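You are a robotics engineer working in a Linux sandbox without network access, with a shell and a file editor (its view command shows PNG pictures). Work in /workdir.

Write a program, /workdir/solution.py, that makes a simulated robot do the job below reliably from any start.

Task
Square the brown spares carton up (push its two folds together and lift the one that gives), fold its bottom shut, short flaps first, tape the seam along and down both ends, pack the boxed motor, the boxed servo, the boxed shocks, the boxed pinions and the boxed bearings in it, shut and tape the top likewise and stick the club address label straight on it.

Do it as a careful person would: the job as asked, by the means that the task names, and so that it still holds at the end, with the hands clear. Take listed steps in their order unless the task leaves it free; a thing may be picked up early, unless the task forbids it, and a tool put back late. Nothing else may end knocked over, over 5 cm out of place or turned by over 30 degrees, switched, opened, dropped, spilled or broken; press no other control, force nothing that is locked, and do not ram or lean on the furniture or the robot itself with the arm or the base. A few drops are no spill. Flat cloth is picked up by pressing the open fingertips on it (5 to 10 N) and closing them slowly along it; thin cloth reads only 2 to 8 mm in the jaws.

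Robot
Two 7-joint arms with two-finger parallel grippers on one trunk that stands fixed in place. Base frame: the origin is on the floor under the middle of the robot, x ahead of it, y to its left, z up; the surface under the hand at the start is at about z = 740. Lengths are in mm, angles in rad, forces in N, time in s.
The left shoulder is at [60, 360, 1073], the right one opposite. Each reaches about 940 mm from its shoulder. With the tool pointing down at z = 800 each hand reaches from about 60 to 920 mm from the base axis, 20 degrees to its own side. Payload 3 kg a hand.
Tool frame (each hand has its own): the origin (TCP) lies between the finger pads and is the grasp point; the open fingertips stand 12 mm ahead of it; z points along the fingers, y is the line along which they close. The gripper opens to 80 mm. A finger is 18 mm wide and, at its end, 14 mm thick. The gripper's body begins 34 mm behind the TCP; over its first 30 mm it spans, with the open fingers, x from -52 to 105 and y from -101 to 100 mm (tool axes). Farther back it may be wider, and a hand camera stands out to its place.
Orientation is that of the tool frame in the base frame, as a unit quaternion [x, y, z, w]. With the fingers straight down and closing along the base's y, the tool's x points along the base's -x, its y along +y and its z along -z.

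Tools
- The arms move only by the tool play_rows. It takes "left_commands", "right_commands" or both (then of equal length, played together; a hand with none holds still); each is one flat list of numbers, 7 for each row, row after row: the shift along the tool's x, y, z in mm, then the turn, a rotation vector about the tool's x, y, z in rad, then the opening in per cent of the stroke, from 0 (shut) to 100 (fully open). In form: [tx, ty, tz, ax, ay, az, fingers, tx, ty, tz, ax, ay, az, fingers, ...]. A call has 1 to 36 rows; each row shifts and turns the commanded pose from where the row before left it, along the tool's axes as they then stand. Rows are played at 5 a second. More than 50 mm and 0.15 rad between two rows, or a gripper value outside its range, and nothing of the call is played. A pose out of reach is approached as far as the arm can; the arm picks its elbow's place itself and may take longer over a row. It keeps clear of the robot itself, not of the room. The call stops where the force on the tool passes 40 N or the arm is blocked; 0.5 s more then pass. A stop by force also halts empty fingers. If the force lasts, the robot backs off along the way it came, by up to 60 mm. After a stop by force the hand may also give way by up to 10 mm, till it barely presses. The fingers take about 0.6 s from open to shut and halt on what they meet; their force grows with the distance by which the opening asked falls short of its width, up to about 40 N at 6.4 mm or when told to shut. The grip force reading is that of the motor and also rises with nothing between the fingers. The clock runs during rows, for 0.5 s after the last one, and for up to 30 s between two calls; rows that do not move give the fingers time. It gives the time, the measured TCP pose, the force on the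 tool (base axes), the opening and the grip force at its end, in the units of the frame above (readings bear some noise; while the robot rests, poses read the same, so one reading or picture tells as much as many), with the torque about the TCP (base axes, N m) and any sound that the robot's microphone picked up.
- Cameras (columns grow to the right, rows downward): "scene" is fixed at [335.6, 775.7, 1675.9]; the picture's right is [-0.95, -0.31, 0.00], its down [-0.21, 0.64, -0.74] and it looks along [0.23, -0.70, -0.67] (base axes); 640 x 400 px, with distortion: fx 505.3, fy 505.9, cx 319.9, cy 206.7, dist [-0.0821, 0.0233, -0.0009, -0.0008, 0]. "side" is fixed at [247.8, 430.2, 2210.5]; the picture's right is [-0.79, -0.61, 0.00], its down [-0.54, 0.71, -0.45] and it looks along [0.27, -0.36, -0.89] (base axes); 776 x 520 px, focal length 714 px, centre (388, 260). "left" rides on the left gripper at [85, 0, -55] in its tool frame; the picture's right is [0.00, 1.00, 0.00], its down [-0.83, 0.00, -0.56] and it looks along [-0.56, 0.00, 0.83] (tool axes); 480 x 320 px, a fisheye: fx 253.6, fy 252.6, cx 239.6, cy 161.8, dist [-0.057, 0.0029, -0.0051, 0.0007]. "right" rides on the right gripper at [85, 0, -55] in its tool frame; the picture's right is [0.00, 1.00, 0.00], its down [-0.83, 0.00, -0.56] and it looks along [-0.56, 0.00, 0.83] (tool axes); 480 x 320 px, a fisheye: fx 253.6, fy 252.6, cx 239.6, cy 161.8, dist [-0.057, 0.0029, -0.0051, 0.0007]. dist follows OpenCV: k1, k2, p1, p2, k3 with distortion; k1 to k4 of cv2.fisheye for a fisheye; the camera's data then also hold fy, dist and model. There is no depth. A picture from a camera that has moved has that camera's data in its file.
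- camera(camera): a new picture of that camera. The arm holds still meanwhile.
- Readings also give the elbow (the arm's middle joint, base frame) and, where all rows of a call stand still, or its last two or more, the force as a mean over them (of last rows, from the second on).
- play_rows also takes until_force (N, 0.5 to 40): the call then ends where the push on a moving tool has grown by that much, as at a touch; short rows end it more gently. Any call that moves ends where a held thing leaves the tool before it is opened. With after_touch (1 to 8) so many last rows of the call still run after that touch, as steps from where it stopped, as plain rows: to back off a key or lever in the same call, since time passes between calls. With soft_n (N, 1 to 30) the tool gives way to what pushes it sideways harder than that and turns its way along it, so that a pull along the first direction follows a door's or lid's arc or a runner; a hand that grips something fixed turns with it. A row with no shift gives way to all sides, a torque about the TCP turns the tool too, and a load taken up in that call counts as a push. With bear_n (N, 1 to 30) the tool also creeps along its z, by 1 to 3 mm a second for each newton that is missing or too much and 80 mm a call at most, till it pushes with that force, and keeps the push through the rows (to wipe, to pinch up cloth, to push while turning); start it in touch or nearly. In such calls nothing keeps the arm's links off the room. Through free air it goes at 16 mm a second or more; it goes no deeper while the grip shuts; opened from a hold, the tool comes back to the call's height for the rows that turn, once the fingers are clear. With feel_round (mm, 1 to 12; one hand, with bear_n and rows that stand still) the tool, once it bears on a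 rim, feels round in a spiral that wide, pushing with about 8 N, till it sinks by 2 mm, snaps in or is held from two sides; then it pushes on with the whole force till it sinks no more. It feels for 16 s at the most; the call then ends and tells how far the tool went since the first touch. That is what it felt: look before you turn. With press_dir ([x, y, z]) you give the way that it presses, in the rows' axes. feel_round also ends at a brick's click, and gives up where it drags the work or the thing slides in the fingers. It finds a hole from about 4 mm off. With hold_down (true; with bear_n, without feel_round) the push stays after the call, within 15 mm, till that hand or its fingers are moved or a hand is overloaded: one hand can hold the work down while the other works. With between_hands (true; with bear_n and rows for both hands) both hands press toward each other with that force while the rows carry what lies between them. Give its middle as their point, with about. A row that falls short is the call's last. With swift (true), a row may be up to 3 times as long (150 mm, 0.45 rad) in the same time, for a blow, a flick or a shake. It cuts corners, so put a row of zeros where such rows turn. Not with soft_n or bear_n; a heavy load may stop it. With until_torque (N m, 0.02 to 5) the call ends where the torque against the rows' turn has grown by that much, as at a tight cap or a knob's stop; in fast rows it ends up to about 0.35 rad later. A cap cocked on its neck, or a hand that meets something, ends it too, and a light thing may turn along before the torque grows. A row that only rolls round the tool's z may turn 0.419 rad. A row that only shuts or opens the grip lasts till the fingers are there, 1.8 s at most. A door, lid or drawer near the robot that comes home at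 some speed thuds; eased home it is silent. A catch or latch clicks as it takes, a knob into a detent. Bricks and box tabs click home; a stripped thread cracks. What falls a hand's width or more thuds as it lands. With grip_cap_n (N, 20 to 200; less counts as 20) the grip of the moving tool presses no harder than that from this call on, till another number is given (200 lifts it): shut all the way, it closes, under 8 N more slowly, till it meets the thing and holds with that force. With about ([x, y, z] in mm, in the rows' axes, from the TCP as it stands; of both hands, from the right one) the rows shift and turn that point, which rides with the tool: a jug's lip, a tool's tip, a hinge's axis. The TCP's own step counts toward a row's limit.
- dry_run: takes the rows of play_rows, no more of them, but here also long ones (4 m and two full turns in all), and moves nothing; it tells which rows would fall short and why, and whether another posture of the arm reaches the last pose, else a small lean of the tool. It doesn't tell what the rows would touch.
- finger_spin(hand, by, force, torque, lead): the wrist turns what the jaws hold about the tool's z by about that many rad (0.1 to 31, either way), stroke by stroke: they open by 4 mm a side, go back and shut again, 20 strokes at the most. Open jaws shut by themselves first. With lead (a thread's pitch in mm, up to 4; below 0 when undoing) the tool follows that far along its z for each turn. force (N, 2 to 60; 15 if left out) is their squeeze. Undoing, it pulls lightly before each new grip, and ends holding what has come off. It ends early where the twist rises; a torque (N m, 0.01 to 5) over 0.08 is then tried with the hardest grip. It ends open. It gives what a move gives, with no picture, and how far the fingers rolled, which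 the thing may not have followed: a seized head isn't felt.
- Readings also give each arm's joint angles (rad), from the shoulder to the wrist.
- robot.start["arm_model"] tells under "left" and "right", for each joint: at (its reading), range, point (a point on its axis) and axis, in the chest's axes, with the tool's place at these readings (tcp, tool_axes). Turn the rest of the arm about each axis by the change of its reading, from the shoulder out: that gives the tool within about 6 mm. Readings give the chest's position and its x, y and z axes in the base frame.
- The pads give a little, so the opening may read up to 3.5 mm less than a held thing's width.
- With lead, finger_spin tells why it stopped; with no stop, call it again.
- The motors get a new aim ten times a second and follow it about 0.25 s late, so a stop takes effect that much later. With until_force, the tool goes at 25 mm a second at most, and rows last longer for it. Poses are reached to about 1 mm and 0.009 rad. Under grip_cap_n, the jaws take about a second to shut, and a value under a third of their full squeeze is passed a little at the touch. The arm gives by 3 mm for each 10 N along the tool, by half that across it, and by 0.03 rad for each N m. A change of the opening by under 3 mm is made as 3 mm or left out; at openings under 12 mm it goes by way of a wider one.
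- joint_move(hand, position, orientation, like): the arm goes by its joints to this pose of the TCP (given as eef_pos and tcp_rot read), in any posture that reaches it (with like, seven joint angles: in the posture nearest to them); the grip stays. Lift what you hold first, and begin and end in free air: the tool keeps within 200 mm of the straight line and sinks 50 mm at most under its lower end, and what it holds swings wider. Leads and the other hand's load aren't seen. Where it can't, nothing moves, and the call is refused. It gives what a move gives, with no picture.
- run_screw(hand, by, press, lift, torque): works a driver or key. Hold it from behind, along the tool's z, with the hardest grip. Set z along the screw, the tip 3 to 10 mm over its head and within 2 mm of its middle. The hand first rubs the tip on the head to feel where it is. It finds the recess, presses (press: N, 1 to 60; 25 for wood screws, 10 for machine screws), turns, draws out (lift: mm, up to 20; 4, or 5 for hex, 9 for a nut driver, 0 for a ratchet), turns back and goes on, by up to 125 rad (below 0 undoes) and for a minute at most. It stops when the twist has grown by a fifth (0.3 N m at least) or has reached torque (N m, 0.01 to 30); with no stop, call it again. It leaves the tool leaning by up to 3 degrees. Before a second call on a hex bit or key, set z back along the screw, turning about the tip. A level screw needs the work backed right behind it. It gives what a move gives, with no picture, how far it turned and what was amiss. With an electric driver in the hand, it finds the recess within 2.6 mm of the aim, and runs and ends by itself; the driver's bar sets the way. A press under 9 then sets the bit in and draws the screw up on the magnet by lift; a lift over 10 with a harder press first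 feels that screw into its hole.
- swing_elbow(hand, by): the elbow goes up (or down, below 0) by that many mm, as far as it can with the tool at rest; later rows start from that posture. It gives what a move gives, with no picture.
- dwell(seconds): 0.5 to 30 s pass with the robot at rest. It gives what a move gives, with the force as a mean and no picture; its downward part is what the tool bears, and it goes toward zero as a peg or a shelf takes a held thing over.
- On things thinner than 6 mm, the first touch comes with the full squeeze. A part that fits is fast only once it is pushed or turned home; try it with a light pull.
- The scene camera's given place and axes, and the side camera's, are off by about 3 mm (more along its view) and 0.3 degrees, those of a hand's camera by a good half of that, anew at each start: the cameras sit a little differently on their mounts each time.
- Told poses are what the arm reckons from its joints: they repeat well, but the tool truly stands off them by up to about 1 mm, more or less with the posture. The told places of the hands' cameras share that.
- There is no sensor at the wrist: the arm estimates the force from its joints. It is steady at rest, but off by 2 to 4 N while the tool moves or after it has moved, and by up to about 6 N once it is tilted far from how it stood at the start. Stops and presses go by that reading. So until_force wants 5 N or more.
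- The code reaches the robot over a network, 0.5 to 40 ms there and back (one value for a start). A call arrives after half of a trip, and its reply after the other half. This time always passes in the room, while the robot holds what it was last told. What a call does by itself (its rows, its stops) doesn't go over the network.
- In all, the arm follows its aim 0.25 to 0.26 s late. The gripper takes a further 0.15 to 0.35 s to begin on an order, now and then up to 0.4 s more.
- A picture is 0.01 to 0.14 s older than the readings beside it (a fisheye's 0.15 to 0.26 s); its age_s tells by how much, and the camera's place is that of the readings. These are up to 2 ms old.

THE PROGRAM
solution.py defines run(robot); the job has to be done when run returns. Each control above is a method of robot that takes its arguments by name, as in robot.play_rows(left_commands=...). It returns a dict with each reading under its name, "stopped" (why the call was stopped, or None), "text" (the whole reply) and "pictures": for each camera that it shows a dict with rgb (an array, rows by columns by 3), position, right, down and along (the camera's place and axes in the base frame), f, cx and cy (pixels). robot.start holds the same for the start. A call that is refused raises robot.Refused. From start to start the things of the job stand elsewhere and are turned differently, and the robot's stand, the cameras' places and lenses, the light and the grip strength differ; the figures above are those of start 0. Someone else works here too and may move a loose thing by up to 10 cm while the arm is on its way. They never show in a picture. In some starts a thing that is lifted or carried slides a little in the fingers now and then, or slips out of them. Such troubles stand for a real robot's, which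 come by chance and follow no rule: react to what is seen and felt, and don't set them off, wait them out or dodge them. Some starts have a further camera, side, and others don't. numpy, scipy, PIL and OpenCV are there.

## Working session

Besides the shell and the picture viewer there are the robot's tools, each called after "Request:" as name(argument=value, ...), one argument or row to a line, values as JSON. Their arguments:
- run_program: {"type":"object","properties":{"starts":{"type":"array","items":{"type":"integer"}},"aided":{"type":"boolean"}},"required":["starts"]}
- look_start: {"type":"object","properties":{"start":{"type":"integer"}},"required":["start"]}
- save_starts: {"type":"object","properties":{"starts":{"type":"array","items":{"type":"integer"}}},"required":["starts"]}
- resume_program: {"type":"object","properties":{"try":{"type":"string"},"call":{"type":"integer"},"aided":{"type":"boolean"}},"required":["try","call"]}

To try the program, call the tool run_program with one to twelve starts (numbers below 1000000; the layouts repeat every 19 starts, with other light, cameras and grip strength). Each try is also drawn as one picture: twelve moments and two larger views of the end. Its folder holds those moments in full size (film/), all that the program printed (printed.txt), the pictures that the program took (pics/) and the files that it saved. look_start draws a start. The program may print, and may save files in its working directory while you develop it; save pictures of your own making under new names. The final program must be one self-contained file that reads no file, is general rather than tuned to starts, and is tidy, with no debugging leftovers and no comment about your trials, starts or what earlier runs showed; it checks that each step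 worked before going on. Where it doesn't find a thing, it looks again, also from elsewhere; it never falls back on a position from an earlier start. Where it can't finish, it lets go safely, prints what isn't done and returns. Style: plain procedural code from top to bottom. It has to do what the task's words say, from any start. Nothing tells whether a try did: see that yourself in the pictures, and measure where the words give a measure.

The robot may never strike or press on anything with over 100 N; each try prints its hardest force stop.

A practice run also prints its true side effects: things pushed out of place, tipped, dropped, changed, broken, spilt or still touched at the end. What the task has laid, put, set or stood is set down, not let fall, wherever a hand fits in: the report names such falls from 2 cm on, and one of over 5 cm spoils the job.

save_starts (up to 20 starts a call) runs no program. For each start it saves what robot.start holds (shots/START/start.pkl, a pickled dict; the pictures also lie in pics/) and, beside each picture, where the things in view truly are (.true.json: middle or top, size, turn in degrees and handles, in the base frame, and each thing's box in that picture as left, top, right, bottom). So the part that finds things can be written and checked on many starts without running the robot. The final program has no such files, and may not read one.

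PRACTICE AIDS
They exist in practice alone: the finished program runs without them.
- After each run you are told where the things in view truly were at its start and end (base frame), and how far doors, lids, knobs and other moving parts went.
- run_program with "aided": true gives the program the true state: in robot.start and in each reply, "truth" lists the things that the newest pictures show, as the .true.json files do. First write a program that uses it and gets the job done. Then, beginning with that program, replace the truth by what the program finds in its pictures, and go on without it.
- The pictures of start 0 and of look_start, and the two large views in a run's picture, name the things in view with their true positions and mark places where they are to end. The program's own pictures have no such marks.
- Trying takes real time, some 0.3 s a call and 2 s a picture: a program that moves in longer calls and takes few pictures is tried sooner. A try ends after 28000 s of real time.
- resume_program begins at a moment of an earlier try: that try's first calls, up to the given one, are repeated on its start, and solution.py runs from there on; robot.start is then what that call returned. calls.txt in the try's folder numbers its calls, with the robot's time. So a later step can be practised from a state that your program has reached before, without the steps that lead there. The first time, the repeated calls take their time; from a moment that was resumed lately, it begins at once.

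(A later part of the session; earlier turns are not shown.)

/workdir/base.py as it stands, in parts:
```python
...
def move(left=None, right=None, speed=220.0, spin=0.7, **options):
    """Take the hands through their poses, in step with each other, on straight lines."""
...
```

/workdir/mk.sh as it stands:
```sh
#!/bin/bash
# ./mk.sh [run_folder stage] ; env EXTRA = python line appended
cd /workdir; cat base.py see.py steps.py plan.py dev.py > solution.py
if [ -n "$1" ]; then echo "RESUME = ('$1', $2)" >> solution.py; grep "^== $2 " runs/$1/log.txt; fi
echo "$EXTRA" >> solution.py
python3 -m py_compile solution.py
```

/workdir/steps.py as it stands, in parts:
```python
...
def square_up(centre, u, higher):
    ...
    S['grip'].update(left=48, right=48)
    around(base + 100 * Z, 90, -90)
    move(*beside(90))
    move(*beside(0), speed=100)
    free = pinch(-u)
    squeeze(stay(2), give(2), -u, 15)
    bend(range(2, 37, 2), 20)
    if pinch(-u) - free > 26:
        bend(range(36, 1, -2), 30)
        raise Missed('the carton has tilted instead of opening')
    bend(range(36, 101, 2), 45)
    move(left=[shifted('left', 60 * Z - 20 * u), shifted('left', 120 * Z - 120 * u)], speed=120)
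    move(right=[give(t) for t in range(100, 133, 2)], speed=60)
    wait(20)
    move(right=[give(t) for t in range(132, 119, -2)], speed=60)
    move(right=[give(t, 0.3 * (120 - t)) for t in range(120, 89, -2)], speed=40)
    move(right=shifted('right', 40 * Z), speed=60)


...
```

Request:
run_program(
  starts=[182,220,198,200,151,184],
  aided=true,
)

```text
start 182: the program ran to its end; ended at 337 s after 160 calls; force stops 0; side effects: none; picture: runs/097_start182/film.png
truly, at the start (base frame, mm): brown spares carton middle [520.0, -183.0, 742.0], turned -107.0 degrees; boxed motor middle [691.0, -30.0, 760.0], turned -114.0 degrees; brown spares carton inside top [477.0, -170.0, 813.0], turned -107.0 degrees; boxed servo middle [441.0, 39.0, 753.0], turned 172.0 degrees; boxed shocks middle [717.0, -210.0, 751.0], turned -28.0 degrees; boxed pinions middle [598.0, -18.0, 750.0], turned -13.0 degrees; boxed bearings middle [811.0, -107.0, 752.0], turned 22.0 degrees; club address label middle [836.0, 22.0, 815.0], turned -74.0 degrees; rear left buggy wheel middle [533.0, 265.0, 802.0], turned to -0.0 degrees (shut 0.0, open 360.0); long stick pack middle [578.0, 169.0, 752.0], turned 0.0 degrees; blue battery strap middle [598.0, 105.0, 747.0], turned 0.0 degrees; rear right buggy wheel middle [707.0, 265.0, 802.0], turned to -0.0 degrees (shut 0.0, open 360.0); silver buggy motor middle [712.0, 171.0, 758.0], turned 0.0 degrees; red finned motor clamp middle [732.0, 107.0, 757.0], turned -90.0 degrees; brown spares carton back wall middle [479.0, -317.0, 751.0], turned to 178.0 degrees (shut 90.0, open 0.0); brown spares carton right wall middle [470.0, -346.0, 744.0], turned to 2.0 degrees (shut 90.0, open 0.0)
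truly, at the end (base frame, mm): brown spares carton middle [543.0, -236.0, 742.0], turned -90.0 degrees; boxed motor middle [359.0, 150.0, 760.0], turned 180.0 degrees; brown spares carton inside top [499.0, -236.0, 813.0], turned -90.0 degrees; boxed servo middle [401.0, 70.0, 753.0], turned -1.0 degrees; boxed shocks middle [719.0, -360.0, 751.0], turned 135.0 degrees; boxed pinions middle [441.0, 171.0, 750.0], turned 45.0 degrees; boxed bearings middle [370.0, -520.0, 752.0], turned -45.0 degrees; club address label middle [836.0, 22.0, 815.0], turned -74.0 degrees; brown spares carton right bottom flap middle [460.0, -335.0, 814.0], turned to 0.0 degrees (shut 90.0, open 0.0); brown spares carton right wall middle [543.0, -336.0, 814.0], turned to 91.9 degrees (shut 90.0, open 0.0); brown spares carton back bottom flap middle [457.0, -231.0, 885.0], turned to 0.0 degrees (shut 90.0, open 0.0); brown spares carton back wall middle [543.0, -232.0, 885.0], turned to 88.1 degrees (shut 90.0, open 0.0); rear left buggy wheel middle [533.0, 265.0, 802.0], turned to -0.0 degrees (shut 0.0, open 360.0); brown spares carton right top flap middle [625.0, -336.0, 814.0], turned to 0.0 degrees (shut 90.0, open 0.0); brown spares carton back top flap middle [630.0, -232.0, 885.0], turned to 0.0 degrees (shut 90.0, open 0.0); long stick pack middle [578.0, 169.0, 752.0], turned 0.0 degrees
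truly, parts that move: rear left buggy wheel turns from 0 (shut) to 360 (open) degrees: -0 at the start, -0 to -0 on the way, -0 at the end; rear right buggy wheel turns from 0 (shut) to 360 (open) degrees: -0 at the start, -0 to -0 on the way, -0 at the end; brown spares carton back wall turns from 90 (shut) to 0 (open) degrees: 178 at the start, 45.2 to 178 on the way, 88.1 at the end; brown spares carton right wall turns from 90 (shut) to 0 (open) degrees: 2 at the start, 2 to 134.8 on the way, 91.9 at the end; brown spares carton back bottom flap turns from 90 (shut) to 0 (open) degrees: 0 at the start, 0 to 0 on the way, 0 at the end; brown spares carton right bottom flap turns from 90 (shut) to 0 (open) degrees: -0 at the start, -0 to -0 on the way, 0 at the end; brown spares carton back top flap turns from 90 (shut) to 0 (open) degrees: 0 at the start, 0 to 0 on the way, 0 at the end; brown spares carton left top flap turns from 90 (shut) to 0 (open) degrees: 0 at the start, 0 to 0 on the way, -0 at the end

start 220: the program ran to its end; ended at 334 s after 157 calls; force stops 0; side effects: none; picture: runs/097_start220/film.png
truly, at the start (base frame, mm): brown spares carton middle [520.0, -183.0, 742.0], turned -107.0 degrees; boxed motor middle [691.0, -30.0, 760.0], turned -114.0 degrees; brown spares carton inside top [477.0, -170.0, 813.0], turned -107.0 degrees; boxed servo middle [441.0, 39.0, 753.0], turned 172.0 degrees; boxed shocks middle [717.0, -210.0, 751.0], turned -28.0 degrees; boxed pinions middle [598.0, -18.0, 750.0], turned -13.0 degrees; boxed bearings middle [811.0, -107.0, 752.0], turned 22.0 degrees; club address label middle [836.0, 22.0, 815.0], turned -74.0 degrees; rear left buggy wheel middle [533.0, 265.0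, 802.0], turned to -0.0 degrees (shut 0.0, open 360.0); long stick pack middle [578.0, 169.0, 752.0], turned 0.0 degrees; blue battery strap middle [598.0, 105.0, 747.0], turned 0.0 degrees; brown spares carton back wall middle [479.0, -317.0, 751.0], turned to 178.0 degrees (shut 90.0, open 0.0); brown spares carton right wall middle [470.0, -346.0, 744.0], turned to 2.0 degrees (shut 90.0, open 0.0); brown spares carton back top flap middle [561.0, -342.0, 751.0], turned to 0.0 degrees (shut 90.0, open 0.0); brown spares carton back bottom flap middle [396.0, -291.0, 751.0], turned to 0.0 degrees (shut 90.0, open 0.0); brown spares carton right top flap middle [549.0, -370.0, 744.0], turned to -0.0 degrees (shut 90.0, open 0.0)
truly, at the end (base frame, mm): brown spares carton middle [542.0, -229.0, 742.0], turned -90.0 degrees; boxed motor middle [369.0, 59.0, 760.0], turned 180.0 degrees; boxed servo middle [480.0, 210.0, 753.0], turned 0.0 degrees; boxed shocks middle [720.0, -363.0, 751.0], turned 135.0 degrees; boxed pinions middle [422.0, 168.0, 750.0], turned -45.0 degrees; boxed bearings middle [410.0, 260.0, 752.0], turned 44.0 degrees; club address label middle [836.0, 22.0, 815.0], turned -74.0 degrees; brown spares carton right bottom flap middle [459.0, -330.0, 814.0], turned to 0.0 degrees (shut 90.0, open 0.0); brown spares carton right wall middle [541.0, -330.0, 814.0], turned to 90.8 degrees (shut 90.0, open 0.0); brown spares carton back bottom flap middle [456.0, -227.0, 885.0], turned to 0.0 degrees (shut 90.0, open 0.0); brown spares carton back wall middle [542.0, -227.0, 885.0], turned to 89.2 degrees (shut 90.0, open 0.0); brown spares carton right top flap middle [624.0, -331.0, 814.0], turned to 0.1 degrees (shut 90.0, open 0.0); brown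 spares carton back top flap middle [628.0, -228.0, 885.0], turned to 0.0 degrees (shut 90.0, open 0.0); long stick pack middle [578.0, 169.0, 752.0], turned 0.0 degrees; blue battery strap middle [598.0, 105.0, 747.0], turned 0.0 degrees; brown spares carton left bottom flap middle [460.0, -126.0, 814.0], turned to -0.0 degrees (shut 90.0, open 0.0)
truly, parts that move: rear left buggy wheel turns from 0 (shut) to 360 (open) degrees: -0 at the start, -0 to -0 on the way, -0 at the end; brown spares carton back wall turns from 90 (shut) to 0 (open) degrees: 178 at the start, 46 to 178 on the way, 89.2 at the end; brown spares carton right wall turns from 90 (shut) to 0 (open) degrees: 2 at the start, 2 to 134 on the way, 90.8 at the end; brown spares carton back top flap turns from 90 (shut) to 0 (open) degrees: 0 at the start, 0 to 0 on the way, 0 at the end; brown spares carton back bottom flap turns from 90 (shut) to 0 (open) degrees: 0 at the start, 0 to 0 on the way, 0 at the end; brown spares carton right top flap turns from 90 (shut) to 0 (open) degrees: -0 at the start, -0 to 0.1 on the way, 0.1 at the end; rear right buggy wheel turns from 0 (shut) to 360 (open) degrees: -0 at the start, -0 to -0 on the way, -0 at the end; brown spares carton left top flap turns from 90 (shut) to 0 (open) degrees: 0 at the start, 0 to 0 on the way, -0 at the end

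start 198: the program ran to its end; ended at 291 s after 142 calls; force stops 0; side effects: none; picture: runs/097_start198/film.png
truly, at the start (base frame, mm): brown spares carton middle [549.0, -82.0, 742.0], turned -92.0 degrees; boxed motor middle [483.0, 188.0, 760.0], turned 128.0 degrees; brown spares carton inside top [504.0, -81.0, 813.0], turned -92.0 degrees; boxed servo middle [605.0, 142.0, 753.0], turned -39.0 degrees; boxed shocks middle [710.0, 103.0, 751.0], turned 34.0 degrees; boxed pinions middle [419.0, 65.0, 750.0], turned -47.0 degrees; boxed bearings middle [762.0, -72.0, 752.0], turned -163.0 degrees; club address label middle [848.0, 153.0, 815.0], turned -89.0 degrees; rear left buggy wheel middle [533.0, 415.0, 802.0], turned to -0.0 degrees (shut 0.0, open 360.0); rear right buggy wheel middle [707.0, 415.0, 802.0], turned to -0.0 degrees (shut 0.0, open 360.0); long stick pack middle [578.0, 319.0, 752.0], turned 0.0 degrees; blue battery strap middle [598.0, 255.0, 747.0], turned 0.0 degrees; silver buggy motor middle [712.0, 321.0, 758.0], turned 0.0 degrees; red finned motor clamp middle [732.0, 257.0, 757.0], turned -90.0 degrees; brown spares carton back bottom flap middle [458.0, -219.0, 751.0], turned to 0.0 degrees (shut 90.0, open 0.0); brown spares carton right bottom flap middle [461.0, -250.0, 744.0], turned to -0.0 degrees (shut 90.0, open 0.0)
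truly, at the end (base frame, mm): brown spares carton middle [549.0, -90.0, 742.0], turned -92.0 degrees; boxed motor middle [421.0, 408.0, 760.0], turned 135.0 degrees; brown spares carton inside top [505.0, -88.0, 813.0], turned -92.0 degrees; boxed servo middle [364.0, 157.0, 753.0], turned -180.0 degrees; boxed shocks middle [440.0, 318.0, 751.0], turned 45.0 degrees; boxed pinions middle [399.0, 236.0, 750.0], turned 179.0 degrees; boxed bearings middle [400.0, -367.0, 752.0], turned 134.0 degrees; club address label middle [848.0, 153.0, 815.0], turned -89.0 degrees; brown spares carton right bottom flap middle [463.0, -186.0, 814.0], turned to 0.0 degrees (shut 90.0, open 0.0); brown spares carton right wall middle [545.0, -189.0, 814.0], turned to 91.5 degrees (shut 90.0, open 0.0); brown spares carton left bottom flap middle [471.0, 18.0, 814.0], turned to -0.0 degrees (shut 90.0, open 0.0); brown spares carton left wall middle [554.0, 14.0, 814.0], turned to 91.5 degrees (shut 90.0, open 0.0); brown spares carton back bottom flap middle [463.0, -82.0, 885.0], turned to 0.0 degrees (shut 90.0, open 0.0); brown spares carton back wall middle [550.0, -86.0, 885.0], turned to 88.5 degrees (shut 90.0, open 0.0); rear left buggy wheel middle [533.0, 415.0, 802.0], turned to -0.0 degrees (shut 0.0, open 360.0); brown spares carton right top flap middle [628.0, -193.0, 814.0], turned to 0.0 degrees (shut 90.0, open 0.0)
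truly, parts that move: rear left buggy wheel turns from 0 (shut) to 360 (open) degrees: -0 at the start, -0 to -0 on the way, -0 at the end; rear right buggy wheel turns from 0 (shut) to 360 (open) degrees: -0 at the start, -0 to -0 on the way, -0 at the end; brown spares carton back bottom flap turns from 90 (shut) to 0 (open) degrees: 0 at the start, 0 to 0 on the way, 0 at the end; brown spares carton right bottom flap turns from 90 (shut) to 0 (open) degrees: -0 at the start, -0 to -0 on the way, 0 at the end; brown spares carton back wall turns from 90 (shut) to 0 (open) degrees: 178 at the start, 45.5 to 178 on the way, 88.5 at the end; brown spares carton left top flap turns from 90 (shut) to 0 (open) degrees: 0 at the start, 0 to 0 on the way, -0 at the end; brown spares carton front top flap turns from 90 (shut) to 0 (open) degrees: 0 at the start, 0 to 0.2 on the way, 0.2 at the end; brown spares carton back top flap turns from 90 (shut) to 0 (open) degrees: 0 at the start, 0 to 0 on the way, 0 at the end

start 200: the program ran to its end; ended at 295 s after 134 calls; force stops 0; side effects: none; picture: runs/097_start200/film.png
truly, at the start (base frame, mm): brown spares carton middle [553.0, -124.0, 742.0], turned -63.0 degrees; boxed motor middle [727.0, 60.0, 760.0], turned 171.0 degrees; brown spares carton inside top [514.0, -144.0, 813.0], turned -63.0 degrees; boxed servo middle [440.0, 106.0, 753.0], turned -46.0 degrees; boxed shocks middle [598.0, 118.0, 751.0], turned 62.0 degrees; boxed pinions middle [520.0, 60.0, 750.0], turned 74.0 degrees; boxed bearings middle [832.0, -16.0, 752.0], turned 159.0 degrees; club address label middle [824.0, 118.0, 815.0], turned -69.0 degrees; brown spares carton back bottom flap middle [541.0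, -288.0, 751.0], turned to 0.0 degrees (shut 90.0, open 0.0); brown spares carton right bottom flap middle [558.0, -313.0, 744.0], turned to -0.0 degrees (shut 90.0, open 0.0); brown spares carton back wall middle [618.0, -248.0, 751.0], turned to 178.0 degrees (shut 90.0, open 0.0); brown spares carton right wall middle [632.0, -275.0, 744.0], turned to 2.0 degrees (shut 90.0, open 0.0); brown spares carton front bottom flap middle [477.0, -164.0, 742.0], turned to 0.0 degrees (shut 90.0, open 0.0); red tape gun middle [614.0, -438.0, 769.0], turned 10.0 degrees; brown spares carton left bottom flap middle [466.0, -135.0, 748.0], turned to 0.0 degrees (shut 90.0, open 0.0); rear left buggy wheel middle [533.0, 365.0, 802.0], turned to -0.0 degrees (shut 0.0, open 360.0)
truly, at the end (base frame, mm): brown spares carton middle [492.0, -126.0, 742.0], turned -89.0 degrees; boxed motor middle [461.0, 355.0, 760.0], turned 180.0 degrees; brown spares carton inside top [447.0, -126.0, 813.0], turned -89.0 degrees; boxed servo middle [449.0, 225.0, 753.0], turned -135.0 degrees; boxed shocks middle [390.0, 284.0, 751.0], turned 90.0 degrees; boxed pinions middle [393.0, 175.0, 750.0], turned 90.0 degrees; boxed bearings middle [431.0, 464.0, 752.0], turned 134.0 degrees; club address label middle [824.0, 118.0, 815.0], turned -69.0 degrees; brown spares carton right wall middle [494.0, -227.0, 814.0], turned to 90.6 degrees (shut 90.0, open 0.0); brown spares carton right bottom flap middle [411.0, -228.0, 814.0], turned to 0.1 degrees (shut 90.0, open 0.0); brown spares carton left wall middle [490.0, -23.0, 814.0], turned to 90.6 degrees (shut 90.0, open 0.0); brown spares carton right top flap middle [576.0, -225.0, 814.0], turned to 0.0 degrees (shut 90.0, open 0.0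); brown spares carton left bottom flap middle [408.0, -24.0, 814.0], turned to -0.0 degrees (shut 90.0, open 0.0); brown spares carton back wall middle [492.0, -124.0, 885.0], turned to 89.4 degrees (shut 90.0, open 0.0); brown spares carton left top flap middle [573.0, -22.0, 814.0], turned to -0.0 degrees (shut 90.0, open 0.0); brown spares carton back bottom flap middle [406.0, -125.0, 885.0], turned to 0.0 degrees (shut 90.0, open 0.0)
truly, parts that move: brown spares carton back bottom flap turns from 90 (shut) to 0 (open) degrees: 0 at the start, 0 to 0 on the way, 0 at the end; brown spares carton right bottom flap turns from 90 (shut) to 0 (open) degrees: -0 at the start, -0 to 0.1 on the way, 0.1 at the end; brown spares carton back wall turns from 90 (shut) to 0 (open) degrees: 178 at the start, 46 to 178 on the way, 89.4 at the end; brown spares carton right wall turns from 90 (shut) to 0 (open) degrees: 2 at the start, 2 to 134 on the way, 90.6 at the end; brown spares carton front bottom flap turns from 90 (shut) to 0 (open) degrees: 0 at the start, 0 to 0.2 on the way, 0.2 at the end; brown spares carton left bottom flap turns from 90 (shut) to 0 (open) degrees: 0 at the start, 0 to 0 on the way, -0 at the end; rear left buggy wheel turns from 0 (shut) to 360 (open) degrees: -0 at the start, -0 to -0 on the way, -0 at the end; brown spares carton left top flap turns from 90 (shut) to 0 (open) degrees: 0 at the start, 0 to 0 on the way, -0 at the end

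start 151: the program ran to its end; ended at 317 s after 146 calls; force stops 0; side effects: none; picture: runs/097_start151/film.png
truly, at the start (base frame, mm): boxed motor middle [468.0, 131.0, 760.0], turned 0.0 degrees; brown spares carton inside top [603.0, -23.0, 813.0], turned -163.0 degrees; boxed servo middle [573.0, 121.0, 753.0], turned -104.0 degrees; boxed shocks middle [772.0, 62.0, 751.0], turned -119.0 degrees; boxed pinions middle [649.0, 137.0, 750.0], turned 96.0 degrees; boxed bearings middle [832.0, -40.0, 752.0], turned 56.0 degrees; club address label middle [871.0, 142.0, 815.0], turned -91.0 degrees; rear left buggy wheel middle [583.0, 415.0, 802.0], turned to -0.0 degrees (shut 0.0, open 360.0); long stick pack middle [628.0, 319.0, 752.0], turned 0.0 degrees; blue battery strap middle [648.0, 255.0, 747.0], turned 0.0 degrees; brown spares carton back top flap middle [507.0, -189.0, 751.0], turned to 0.0 degrees (shut 90.0, open 0.0); brown spares carton right top flap middle [477.0, -194.0, 744.0], turned to -0.0 degrees (shut 90.0, open 0.0); brown spares carton back wall middle [482.0, -106.0, 751.0], turned to 178.0 degrees (shut 90.0, open 0.0); rear right buggy wheel middle [757.0, 415.0, 802.0], turned to -0.0 degrees (shut 0.0, open 360.0); silver buggy motor middle [762.0, 321.0, 758.0], turned 0.0 degrees; red finned motor clamp middle [782.0, 257.0, 757.0], turned -90.0 degrees
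truly, at the end (base frame, mm): brown spares carton middle [546.0, -29.0, 742.0], turned -92.0 degrees; boxed motor middle [383.0, 130.0, 760.0], turned 0.0 degrees; brown spares carton inside top [501.0, -28.0, 813.0], turned -92.0 degrees; boxed servo middle [449.0, 259.0, 753.0], turned -180.0 degrees; boxed shocks middle [462.0, 359.0, 751.0], turned 180.0 degrees; boxed pinions middle [518.0, 309.0, 750.0], turned 90.0 degrees; boxed bearings middle [444.0, -344.0, 752.0], turned 135.0 degrees; club address label middle [871.0, 142.0, 815.0], turned -91.0 degrees; brown spares carton left bottom flap middle [467.0, 74.0, 814.0], turned to 0.2 degrees (shut 90.0, open 0.0); brown spares carton left wall middle [549.0, 72.0, 814.0], turned to 89.3 degrees (shut 90.0, open 0.0); brown spares carton back bottom flap middle [460.0, -28.0, 885.0], turned to 0.0 degrees (shut 90.0, open 0.0); brown spares carton back wall middle [546.0, -31.0, 885.0], turned to 90.7 degrees (shut 90.0, open 0.0); brown spares carton left top flap middle [632.0, 69.0, 814.0], turned to -0.0 degrees (shut 90.0, open 0.0); brown spares carton right bottom flap middle [460.0, -129.0, 813.0], turned to 0.0 degrees (shut 90.0, open 0.0); brown spares carton back top flap middle [632.0, -34.0, 885.0], turned to 0.4 degrees (shut 90.0, open 0.0); brown spares carton right wall middle [542.0, -132.0, 814.0], turned to 89.3 degrees (shut 90.0, open 0.0)
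truly, parts that move: rear left buggy wheel turns from 0 (shut) to 360 (open) degrees: -0 at the start, -0 to -0 on the way, -0 at the end; brown spares carton back top flap turns from 90 (shut) to 0 (open) degrees: 0 at the start, 0 to 0.4 on the way, 0.4 at the end; brown spares carton right top flap turns from 90 (shut) to 0 (open) degrees: -0 at the start, -0 to -0 on the way, 0 at the end; brown spares carton back wall turns from 90 (shut) to 0 (open) degrees: 178 at the start, 47.1 to 178 on the way, 90.7 at the end; rear right buggy wheel turns from 0 (shut) to 360 (open) degrees: -0 at the start, -0 to -0 on the way, -0 at the end; brown spares carton front top flap turns from 90 (shut) to 0 (open) degrees: 0 at the start, 0 to 0.1 on the way, 0.1 at the end; brown spares carton left top flap turns from 90 (shut) to 0 (open) degrees: 0 at the start, 0 to 0 on the way, -0 at the end; brown spares carton left wall turns from 90 (shut) to 0 (open) degrees: 2 at the start, 2 to 132.9 on the way, 89.3 at the end

start 184: the program ran to its end; ended at 292 s after 131 calls; force stops 0; side effects: none; picture: runs/097_start184/film.png
truly, at the start (base frame, mm): brown spares carton middle [617.0, 10.0, 742.0], turned -54.0 degrees; boxed motor middle [679.0, 224.0, 760.0], turned 166.0 degrees; brown spares carton inside top [581.0, -16.0, 813.0], turned -54.0 degrees; boxed servo middle [783.0, 115.0, 753.0], turned -28.0 degrees; boxed shocks middle [833.0, 205.0, 751.0], turned -139.0 degrees; boxed pinions middle [832.0, 33.0, 750.0], turned 174.0 degrees; boxed bearings middle [507.0, 160.0, 752.0], turned -79.0 degrees; club address label middle [931.0, 213.0, 815.0], turned -77.0 degrees; rear left buggy wheel middle [633.0, 465.0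, 802.0], turned to -0.0 degrees (shut 0.0, open 360.0); long stick pack middle [678.0, 369.0, 752.0], turned 0.0 degrees; blue battery strap middle [698.0, 305.0, 747.0], turned 0.0 degrees; brown spares carton back bottom flap middle [629.0, -154.0, 751.0], turned to 0.0 degrees (shut 90.0, open 0.0); brown spares carton front bottom flap middle [547.0, -41.0, 742.0], turned to 0.0 degrees (shut 90.0, open 0.0); brown spares carton left bottom flap middle [533.0, -14.0, 748.0], turned to 0.0 degrees (shut 90.0, open 0.0); brown spares carton left wall middle [600.0, 34.0, 748.0], turned to 2.0 degrees (shut 90.0, open 0.0); brown spares carton right bottom flap middle [650.0, -177.0, 744.0], turned to -0.0 degrees (shut 90.0, open 0.0)
truly, at the end (base frame, mm): brown spares carton middle [548.0, 6.0, 742.0], turned -91.0 degrees; boxed motor middle [499.0, 380.0, 760.0], turned 0.0 degrees; brown spares carton inside top [503.0, 6.0, 813.0], turned -91.0 degrees; boxed servo middle [499.0, 481.0, 753.0], turned -90.0 degrees; boxed shocks middle [771.0, 230.0, 751.0], turned -44.0 degrees; boxed pinions middle [752.0, 140.0, 750.0], turned -180.0 degrees; boxed bearings middle [461.0, 310.0, 752.0], turned -89.0 degrees; club address label middle [931.0, 213.0, 815.0], turned -77.0 degrees; brown spares carton back bottom flap middle [462.0, 12.0, 885.0], turned to 0.0 degrees (shut 90.0, open 0.0); brown spares carton left bottom flap middle [468.0, 111.0, 814.0], turned to -0.0 degrees (shut 90.0, open 0.0); brown spares carton back wall middle [548.0, 10.0, 885.0], turned to 88.2 degrees (shut 90.0, open 0.0); brown spares carton left wall middle [550.0, 110.0, 814.0], turned to 91.8 degrees (shut 90.0, open 0.0); brown spares carton back top flap middle [634.0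, 8.0, 885.0], turned to 0.0 degrees (shut 90.0, open 0.0); brown spares carton left top flap middle [632.0, 108.0, 814.0], turned to -0.0 degrees (shut 90.0, open 0.0); orange towel middle [457.0, -509.0, 760.0], its own corners [[472.0, -517.0, 743.0], [547.0, -444.0, 743.0], [494.0, -435.0, 775.0], [480.0, -663.0, 759.0]], 29% lying open; brown spares carton right bottom flap middle [464.0, -92.0, 814.0], turned to 0.1 degrees (shut 90.0, open 0.0)
truly, parts that move: rear left buggy wheel turns from 0 (shut) to 360 (open) degrees: -0 at the start, -0 to -0 on the way, -0 at the end; brown spares carton back bottom flap turns from 90 (shut) to 0 (open) degrees: 0 at the start, 0 to 0 on the way, 0 at the end; brown spares carton front bottom flap turns from 90 (shut) to 0 (open) degrees: 0 at the start, 0 to 0.3 on the way, 0.3 at the end; brown spares carton left bottom flap turns from 90 (shut) to 0 (open) degrees: 0 at the start, 0 to 0 on the way, -0 at the end; brown spares carton left wall turns from 90 (shut) to 0 (open) degrees: 2 at the start, 2 to 134.7 on the way, 91.8 at the end; brown spares carton right bottom flap turns from 90 (shut) to 0 (open) degrees: -0 at the start, -0 to 0.1 on the way, 0.1 at the end; brown spares carton back wall turns from 90 (shut) to 0 (open) degrees: 178 at the start, 45.3 to 178 on the way, 88.2 at the end; brown spares carton right wall turns from 90 (shut) to 0 (open) degrees: 2 at the start, 2 to 134.7 on the way, 91.8 at the end
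```

```bash
cd /workdir && for d in runs/097_*; do echo "${d: -3}"; sed -n '/^== 2/,/^== 3/p' $d/log.txt | grep -E 'squeeze:3|square_up|<lambda>|MISSED' | sed -E 's/^ [0-9]+ [a-z_<>]+:[0-9]+ //; s/ w[0-9.]+//g; s/!!.*/!!/; s/C\[[0-9]+,(-?[0-9]+),[0-9]+\] y-?[0-9]+/y\1/' | sed -n 2,7p | tr '\n' '|'; grep '^\* carton' $d/log.txt | tail -1 | cut -c1-120; done
```

```text
151
L2,1,3 R1,0,0  |L0,20,7 R-1,-22,0  |L0,5,3 R0,-8,1  |L-2,0,4 R0,0,16  |L-1,1,3 R2,0,16  |L-1,1,4 R1,2,4  |* carton [545. -28. 888.] -92.0 27.66 (888, 0, 0, 0) err (array([-70.,  39.,   0.]), np.float64(71.0)) 2.2s
182
L-1,0,0 R1,-1,0 y-226 t0 rw=2 |L-5,20,4 R-1,-20,2 y-227 t0 rw=2 |L-2,6,1 R0,-6,1 y-227 t0 rw=36 |L0,1,-1 R-6,1,27 y-224 t0 rw=99 |L0,-1,-2 R-6,2,29 y-224 t0 rw=99 |L0,-1,-2 R1,0,3 y-233 t0 rw=135 |* carton [ 541. -232.  888.] -90.0 30.3 (888, 0, 0, -4) err (array([-2.,  2.,  0.]), np.float64(0.0)) 2.1s
184
L2,2,0 R0,1,0 rw=2 |L4,19,2 R-2,-19,0 rw=2 |L2,8,0 R-1,-6,0 rw=36 |L-1,-1,-1 R-6,2,22 rw=100 |L1,0,-1 R-4,1,20 rw=100 |L0,0,0 R-1,-1,2 rw=134 |* carton [547.   6. 888.] -91.5 25.41 (888, 0, 0, 0) err (array([-69.,  -6.,   0.]), np.float64(-37.5)) 2.1s
198
L0,0,2 R3,-1,3 y-82 t0 rw=2 |L-1,18,4 R0,-20,0 y-80 t0 rw=2 |L0,4,1 R1,-7,3 y-80 t0 rw=36 |L1,-2,3 R-3,1,26 y-77 t0 rw=99 |L0,-2,0 R-1,1,24 y-77 t0 rw=99 |L0,-1,0 R2,0,2 y-85 t0 rw=134 |* carton [548. -87. 888.] -92.0 18.89 (888, 0, 0, 0) err (array([-2.,  1.,  0.]), np.float64(0.0)) 2.0s
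200
L-1,0,0 R-1,0,0 rw=2 |L-4,25,4 R0,-22,0 rw=2 |L-3,8,-1 R1,-6,1 rw=37 |L0,1,1 R-1,-1,20 rw=99 |L-1,0,0 R-1,0,19 rw=99 |L0,0,0 R0,-1,2 rw=134 |* carton [ 489. -123.  888.] -89.0 26.66 (888, 0, 0, -2) err (array([-63.,   1.,   0.]), np.float64(-26.0)) 1.9s
220
L0,0,0 R0,0,0 rw=2 |L-4,21,6 R0,-20,0 rw=3 |L0,6,1 R0,-6,0 rw=37 |L0,-2,1 R-4,1,23 rw=99 |L-1,0,-1 R-3,1,22 rw=99 |L0,0,0 R1,0,3 rw=134 |* carton [ 540. -223.  888.] -90.0 29.79 (888, 0, 0, -2) err (array([-2., -0.,  0.]), np.float64(0.0)) 2.1s
```

```bash
cd /workdir && EXTRA="STOP = 3
_sq = square_up; HH = [-3.2, 3]
def square_up(c, u, h): _sq(c, u, HH.pop(0) if HH else h)" ./mk.sh 097_start182 2
```

```text
== 2 square the carton up call 125  12:07:05
```

Request:
resume_program(
  try="097_start182",
  call=125,
  aided=true,
)

```text
start 182: the program ran to its end; ended at 414 s after 84 calls; force stops 0; side effects: none; picture: runs/098_start182/film.png
truly, at the start (base frame, mm): brown spares carton middle [520.0, -183.0, 742.0], turned -107.0 degrees; boxed motor middle [691.0, -30.0, 760.0], turned -114.0 degrees; brown spares carton inside top [477.0, -170.0, 813.0], turned -107.0 degrees; boxed servo middle [441.0, 39.0, 753.0], turned 172.0 degrees; boxed shocks middle [717.0, -210.0, 751.0], turned -28.0 degrees; boxed pinions middle [598.0, -18.0, 750.0], turned -13.0 degrees; boxed bearings middle [811.0, -107.0, 752.0], turned 22.0 degrees; club address label middle [836.0, 22.0, 815.0], turned -74.0 degrees; rear left buggy wheel middle [533.0, 265.0, 802.0], turned to -0.0 degrees (shut 0.0, open 360.0); long stick pack middle [578.0, 169.0, 752.0], turned 0.0 degrees; blue battery strap middle [598.0, 105.0, 747.0], turned 0.0 degrees; rear right buggy wheel middle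 [707.0, 265.0, 802.0], turned to -0.0 degrees (shut 0.0, open 360.0); silver buggy motor middle [712.0, 171.0, 758.0], turned 0.0 degrees; red finned motor clamp middle [732.0, 107.0, 757.0], turned -90.0 degrees; brown spares carton back wall middle [479.0, -317.0, 751.0], turned to 178.0 degrees (shut 90.0, open 0.0); brown spares carton right wall middle [470.0, -346.0, 744.0], turned to 2.0 degrees (shut 90.0, open 0.0)
truly, at the end (base frame, mm): brown spares carton middle [543.0, -244.0, 742.0], turned -90.0 degrees; boxed motor middle [359.0, 150.0, 760.0], turned 180.0 degrees; brown spares carton inside top [498.0, -243.0, 813.0], turned -90.0 degrees; boxed servo middle [401.0, 70.0, 753.0], turned -1.0 degrees; boxed shocks middle [719.0, -360.0, 751.0], turned 135.0 degrees; boxed pinions middle [441.0, 171.0, 750.0], turned 45.0 degrees; boxed bearings middle [370.0, -520.0, 752.0], turned -45.0 degrees; club address label middle [836.0, 22.0, 815.0], turned -74.0 degrees; brown spares carton right bottom flap middle [459.0, -342.0, 814.0], turned to 0.9 degrees (shut 90.0, open 0.0); brown spares carton back bottom flap middle [456.0, -239.0, 886.0], turned to -0.6 degrees (shut 90.0, open 0.0); brown spares carton right wall middle [542.0, -343.0, 814.0], turned to 91.5 degrees (shut 90.0, open 0.0); brown spares carton back wall middle [543.0, -240.0, 885.0], turned to 88.5 degrees (shut 90.0, open 0.0); rear left buggy wheel middle [533.0, 265.0, 802.0], turned to -0.0 degrees (shut 0.0, open 360.0); brown spares carton right top flap middle [624.0, -344.0, 814.0], turned to 0.6 degrees (shut 90.0, open 0.0); brown spares carton back top flap middle [629.0, -240.0, 886.0], turned to -0.3 degrees (shut 90.0, open 0.0); long stick pack middle [578.0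, 169.0, 752.0], turned 0.0 degrees
truly, parts that move: rear left buggy wheel turns from 0 (shut) to 360 (open) degrees: -0 at the start, -0 to -0 on the way, -0 at the end; rear right buggy wheel turns from 0 (shut) to 360 (open) degrees: -0 at the start, -0 to -0 on the way, -0 at the end; brown spares carton back wall turns from 90 (shut) to 0 (open) degrees: 178 at the start, 45.5 to 178 on the way, 88.5 at the end; brown spares carton right wall turns from 90 (shut) to 0 (open) degrees: 2 at the start, 2 to 134.5 on the way, 91.5 at the end; brown spares carton back bottom flap turns from 90 (shut) to 0 (open) degrees: 0 at the start, -0.6 to 0 on the way, -0.6 at the end; brown spares carton right bottom flap turns from 90 (shut) to 0 (open) degrees: -0 at the start, -0 to 0.9 on the way, 0.9 at the end; brown spares carton back top flap turns from 90 (shut) to 0 (open) degrees: 0 at the start, -0.3 to 0 on the way, -0.3 at the end; brown spares carton left top flap turns from 90 (shut) to 0 (open) degrees: 0 at the start, -0.6 to 0 on the way, -0.6 at the end
```

```bash
cd /workdir && grep -E 'squeeze:3|square_up|<lambda>|MISSED|carton|FAILED' runs/098_start182/log.txt | sed -E 's/ w[0-9.]+//g; s/!!.*/!!/' | cut -c1-120
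```

```text
== 2 square the carton up call 125  12:13:53
* carton [ 498. -250.  750.] -108.0 18.62 (750, 0, 0, 0) err (array([-2.,  0.,  0.]), np.float64(-1.0)) 0.9s
* carton [ 540. -296.  750.] -90.0 18.8 (750, 0, 0, 0) err (array([-2., -1.,  0.]), np.float64(0.0)) 0.9s
 143 square_up:20 L0,0,0 R0,-1,-1 C[542,-225,742] y-90 t0 rw=2 
 144 square_up:21 L0,0,-1 R0,0,1 C[542,-225,742] y-90 t0 rw=2 
 145 squeeze:3 L-2,18,6 R0,-20,0 C[543,-227,742] y-90 t0 rw=2 
 146 <lambda>:0 L-2,20,3 R0,-24,4 C[544,-216,765] y-90 t14 rw=2 
 147 <lambda>:0 L-2,19,3 R1,-18,0 C[544,-226,742] y-91 t0 rw=2 
* MISSED square_up the carton has tilted instead of opening
* carton [ 508. -270.  750.] -90.5 20.81 (750, 0, 0, 0) err (array([-2.,  0.,  0.]), np.float64(-0.5)) 2.1s
* carton [ 510. -270.  750.] -90.5 20.96 (750, 0, 0, 0) err (array([-2., -0.,  0.]), np.float64(-0.5)) 0.9s
* carton [ 539. -295.  750.] -90.0 19.58 (750, 0, 0, 0) err (array([-3., -1.,  0.]), np.float64(-1.0)) 0.9s
 175 square_up:20 L0,0,0 R0,0,1 C[541,-224,742] y-89 t0 ltf=-1 rbf=1 rtf=1 rw=2 
 176 square_up:21 L0,0,0 R1,-1,1 C[541,-224,742] y-89 t0 Kbf=-1 ltf=-1 rbf=1 rtf=1 rw=2 
 177 squeeze:3 L-2,0,0 R0,-2,1 C[541,-235,744] y-90 t1 Kbf=-1 ltf=-1 rbf=1 rtf=1 rw=2 
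* MISSED square_up the carton is not between the hands
* carton [ 539. -305.  750.] -90.5 19.65 (750, 0, 0, 0) err (array([-2., -0.,  0.]), np.float64(-0.5)) 2.2s
* carton [ 540. -305.  750.] -90.5 20.48 (750, 0, 0, 0) err (array([-2., -0.,  0.]), np.float64(-0.5)) 0.9s
 193 square_up:20 L0,-1,1 R0,0,-1 C[541,-235,742] y-90 t0 Kbf=-1 ltf=-1 rbf=1 rtf=1 rw=2 
 194 square_up:21 L0,-2,-1 R1,-1,1 C[541,-235,742] y-90 t0 Kbf=-1 ltf=-1 rbf=1 rtf=1 rw=2 
 195 squeeze:3 L-3,21,4 R0,-22,0 C[543,-236,742] y-91 t0 Kbf=-1 ltf=-1 rbf=1 rtf=1 rw=2 
 196 <lambda>:0 L0,6,0 R0,-8,2 C[543,-236,742] y-90 t0 Kbf=-1 ltf=-1 rbf=1 rtf=1 rw=36 
 197 <lambda>:0 L0,0,-2 R-5,-1,23 C[543,-233,742] y-90 t0 Kbf=-1 ltf=-1 rbf=1 rtf=1 rw=99 
 198 square_up:29 L-2,0,-2 R-4,-1,22 C[543,-233,742] y-90 t0 Kbf=-1 rbf=1 rtf=1 rw=100 
 199 square_up:30 L-1,-2,-2 R0,0,2 C[543,-240,742] y-90 t0 Kbf=-1 ftf=1 rbf=1 rtf=1 rw=134 
 200 square_up:31 L-1,-1,-2 R-1,-1,1 C[543,-240,742] y-90 t0 Kbf=-1 ftf=1 rbf=1 rtf=1 rw=134 
 201 square_up:32 L-1,-1,-2 R0,0,3 C[543,-243,742] y-90 t0 Kbf=-1 rbf=1 rtf=1 rw=124 
 202 square_up:33 L-1,-1,-2 R1,0,4 C[543,-244,742] y-90 t0 Kbf=-1 rbf=1 rtf=1 rw=94 
 203 square_up:34 L-1,-2,-2 R1,-2,1 C[543,-244,742] y-90 t0 Kbf=-1 rbf=1 rtf=1 rw=92 
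* carton [ 541. -242.  888.] -90.0 30.21 (888, 0, 0, 0) err (array([-2.,  0.,  0.]), np.float64(0.0)) 2.0s
```

```bash
cd /workdir && python3 - <<'E'
s=open('steps.py').read()
s=s.replace('''        bend(range(36, 1, -2), 30)
''','''        bend(range(36, 1, -2), 30)
        move(*beside(0), speed=30)
''')
open('steps.py','w').write(s)
E
./mk.sh
```

```text
(no output)
```

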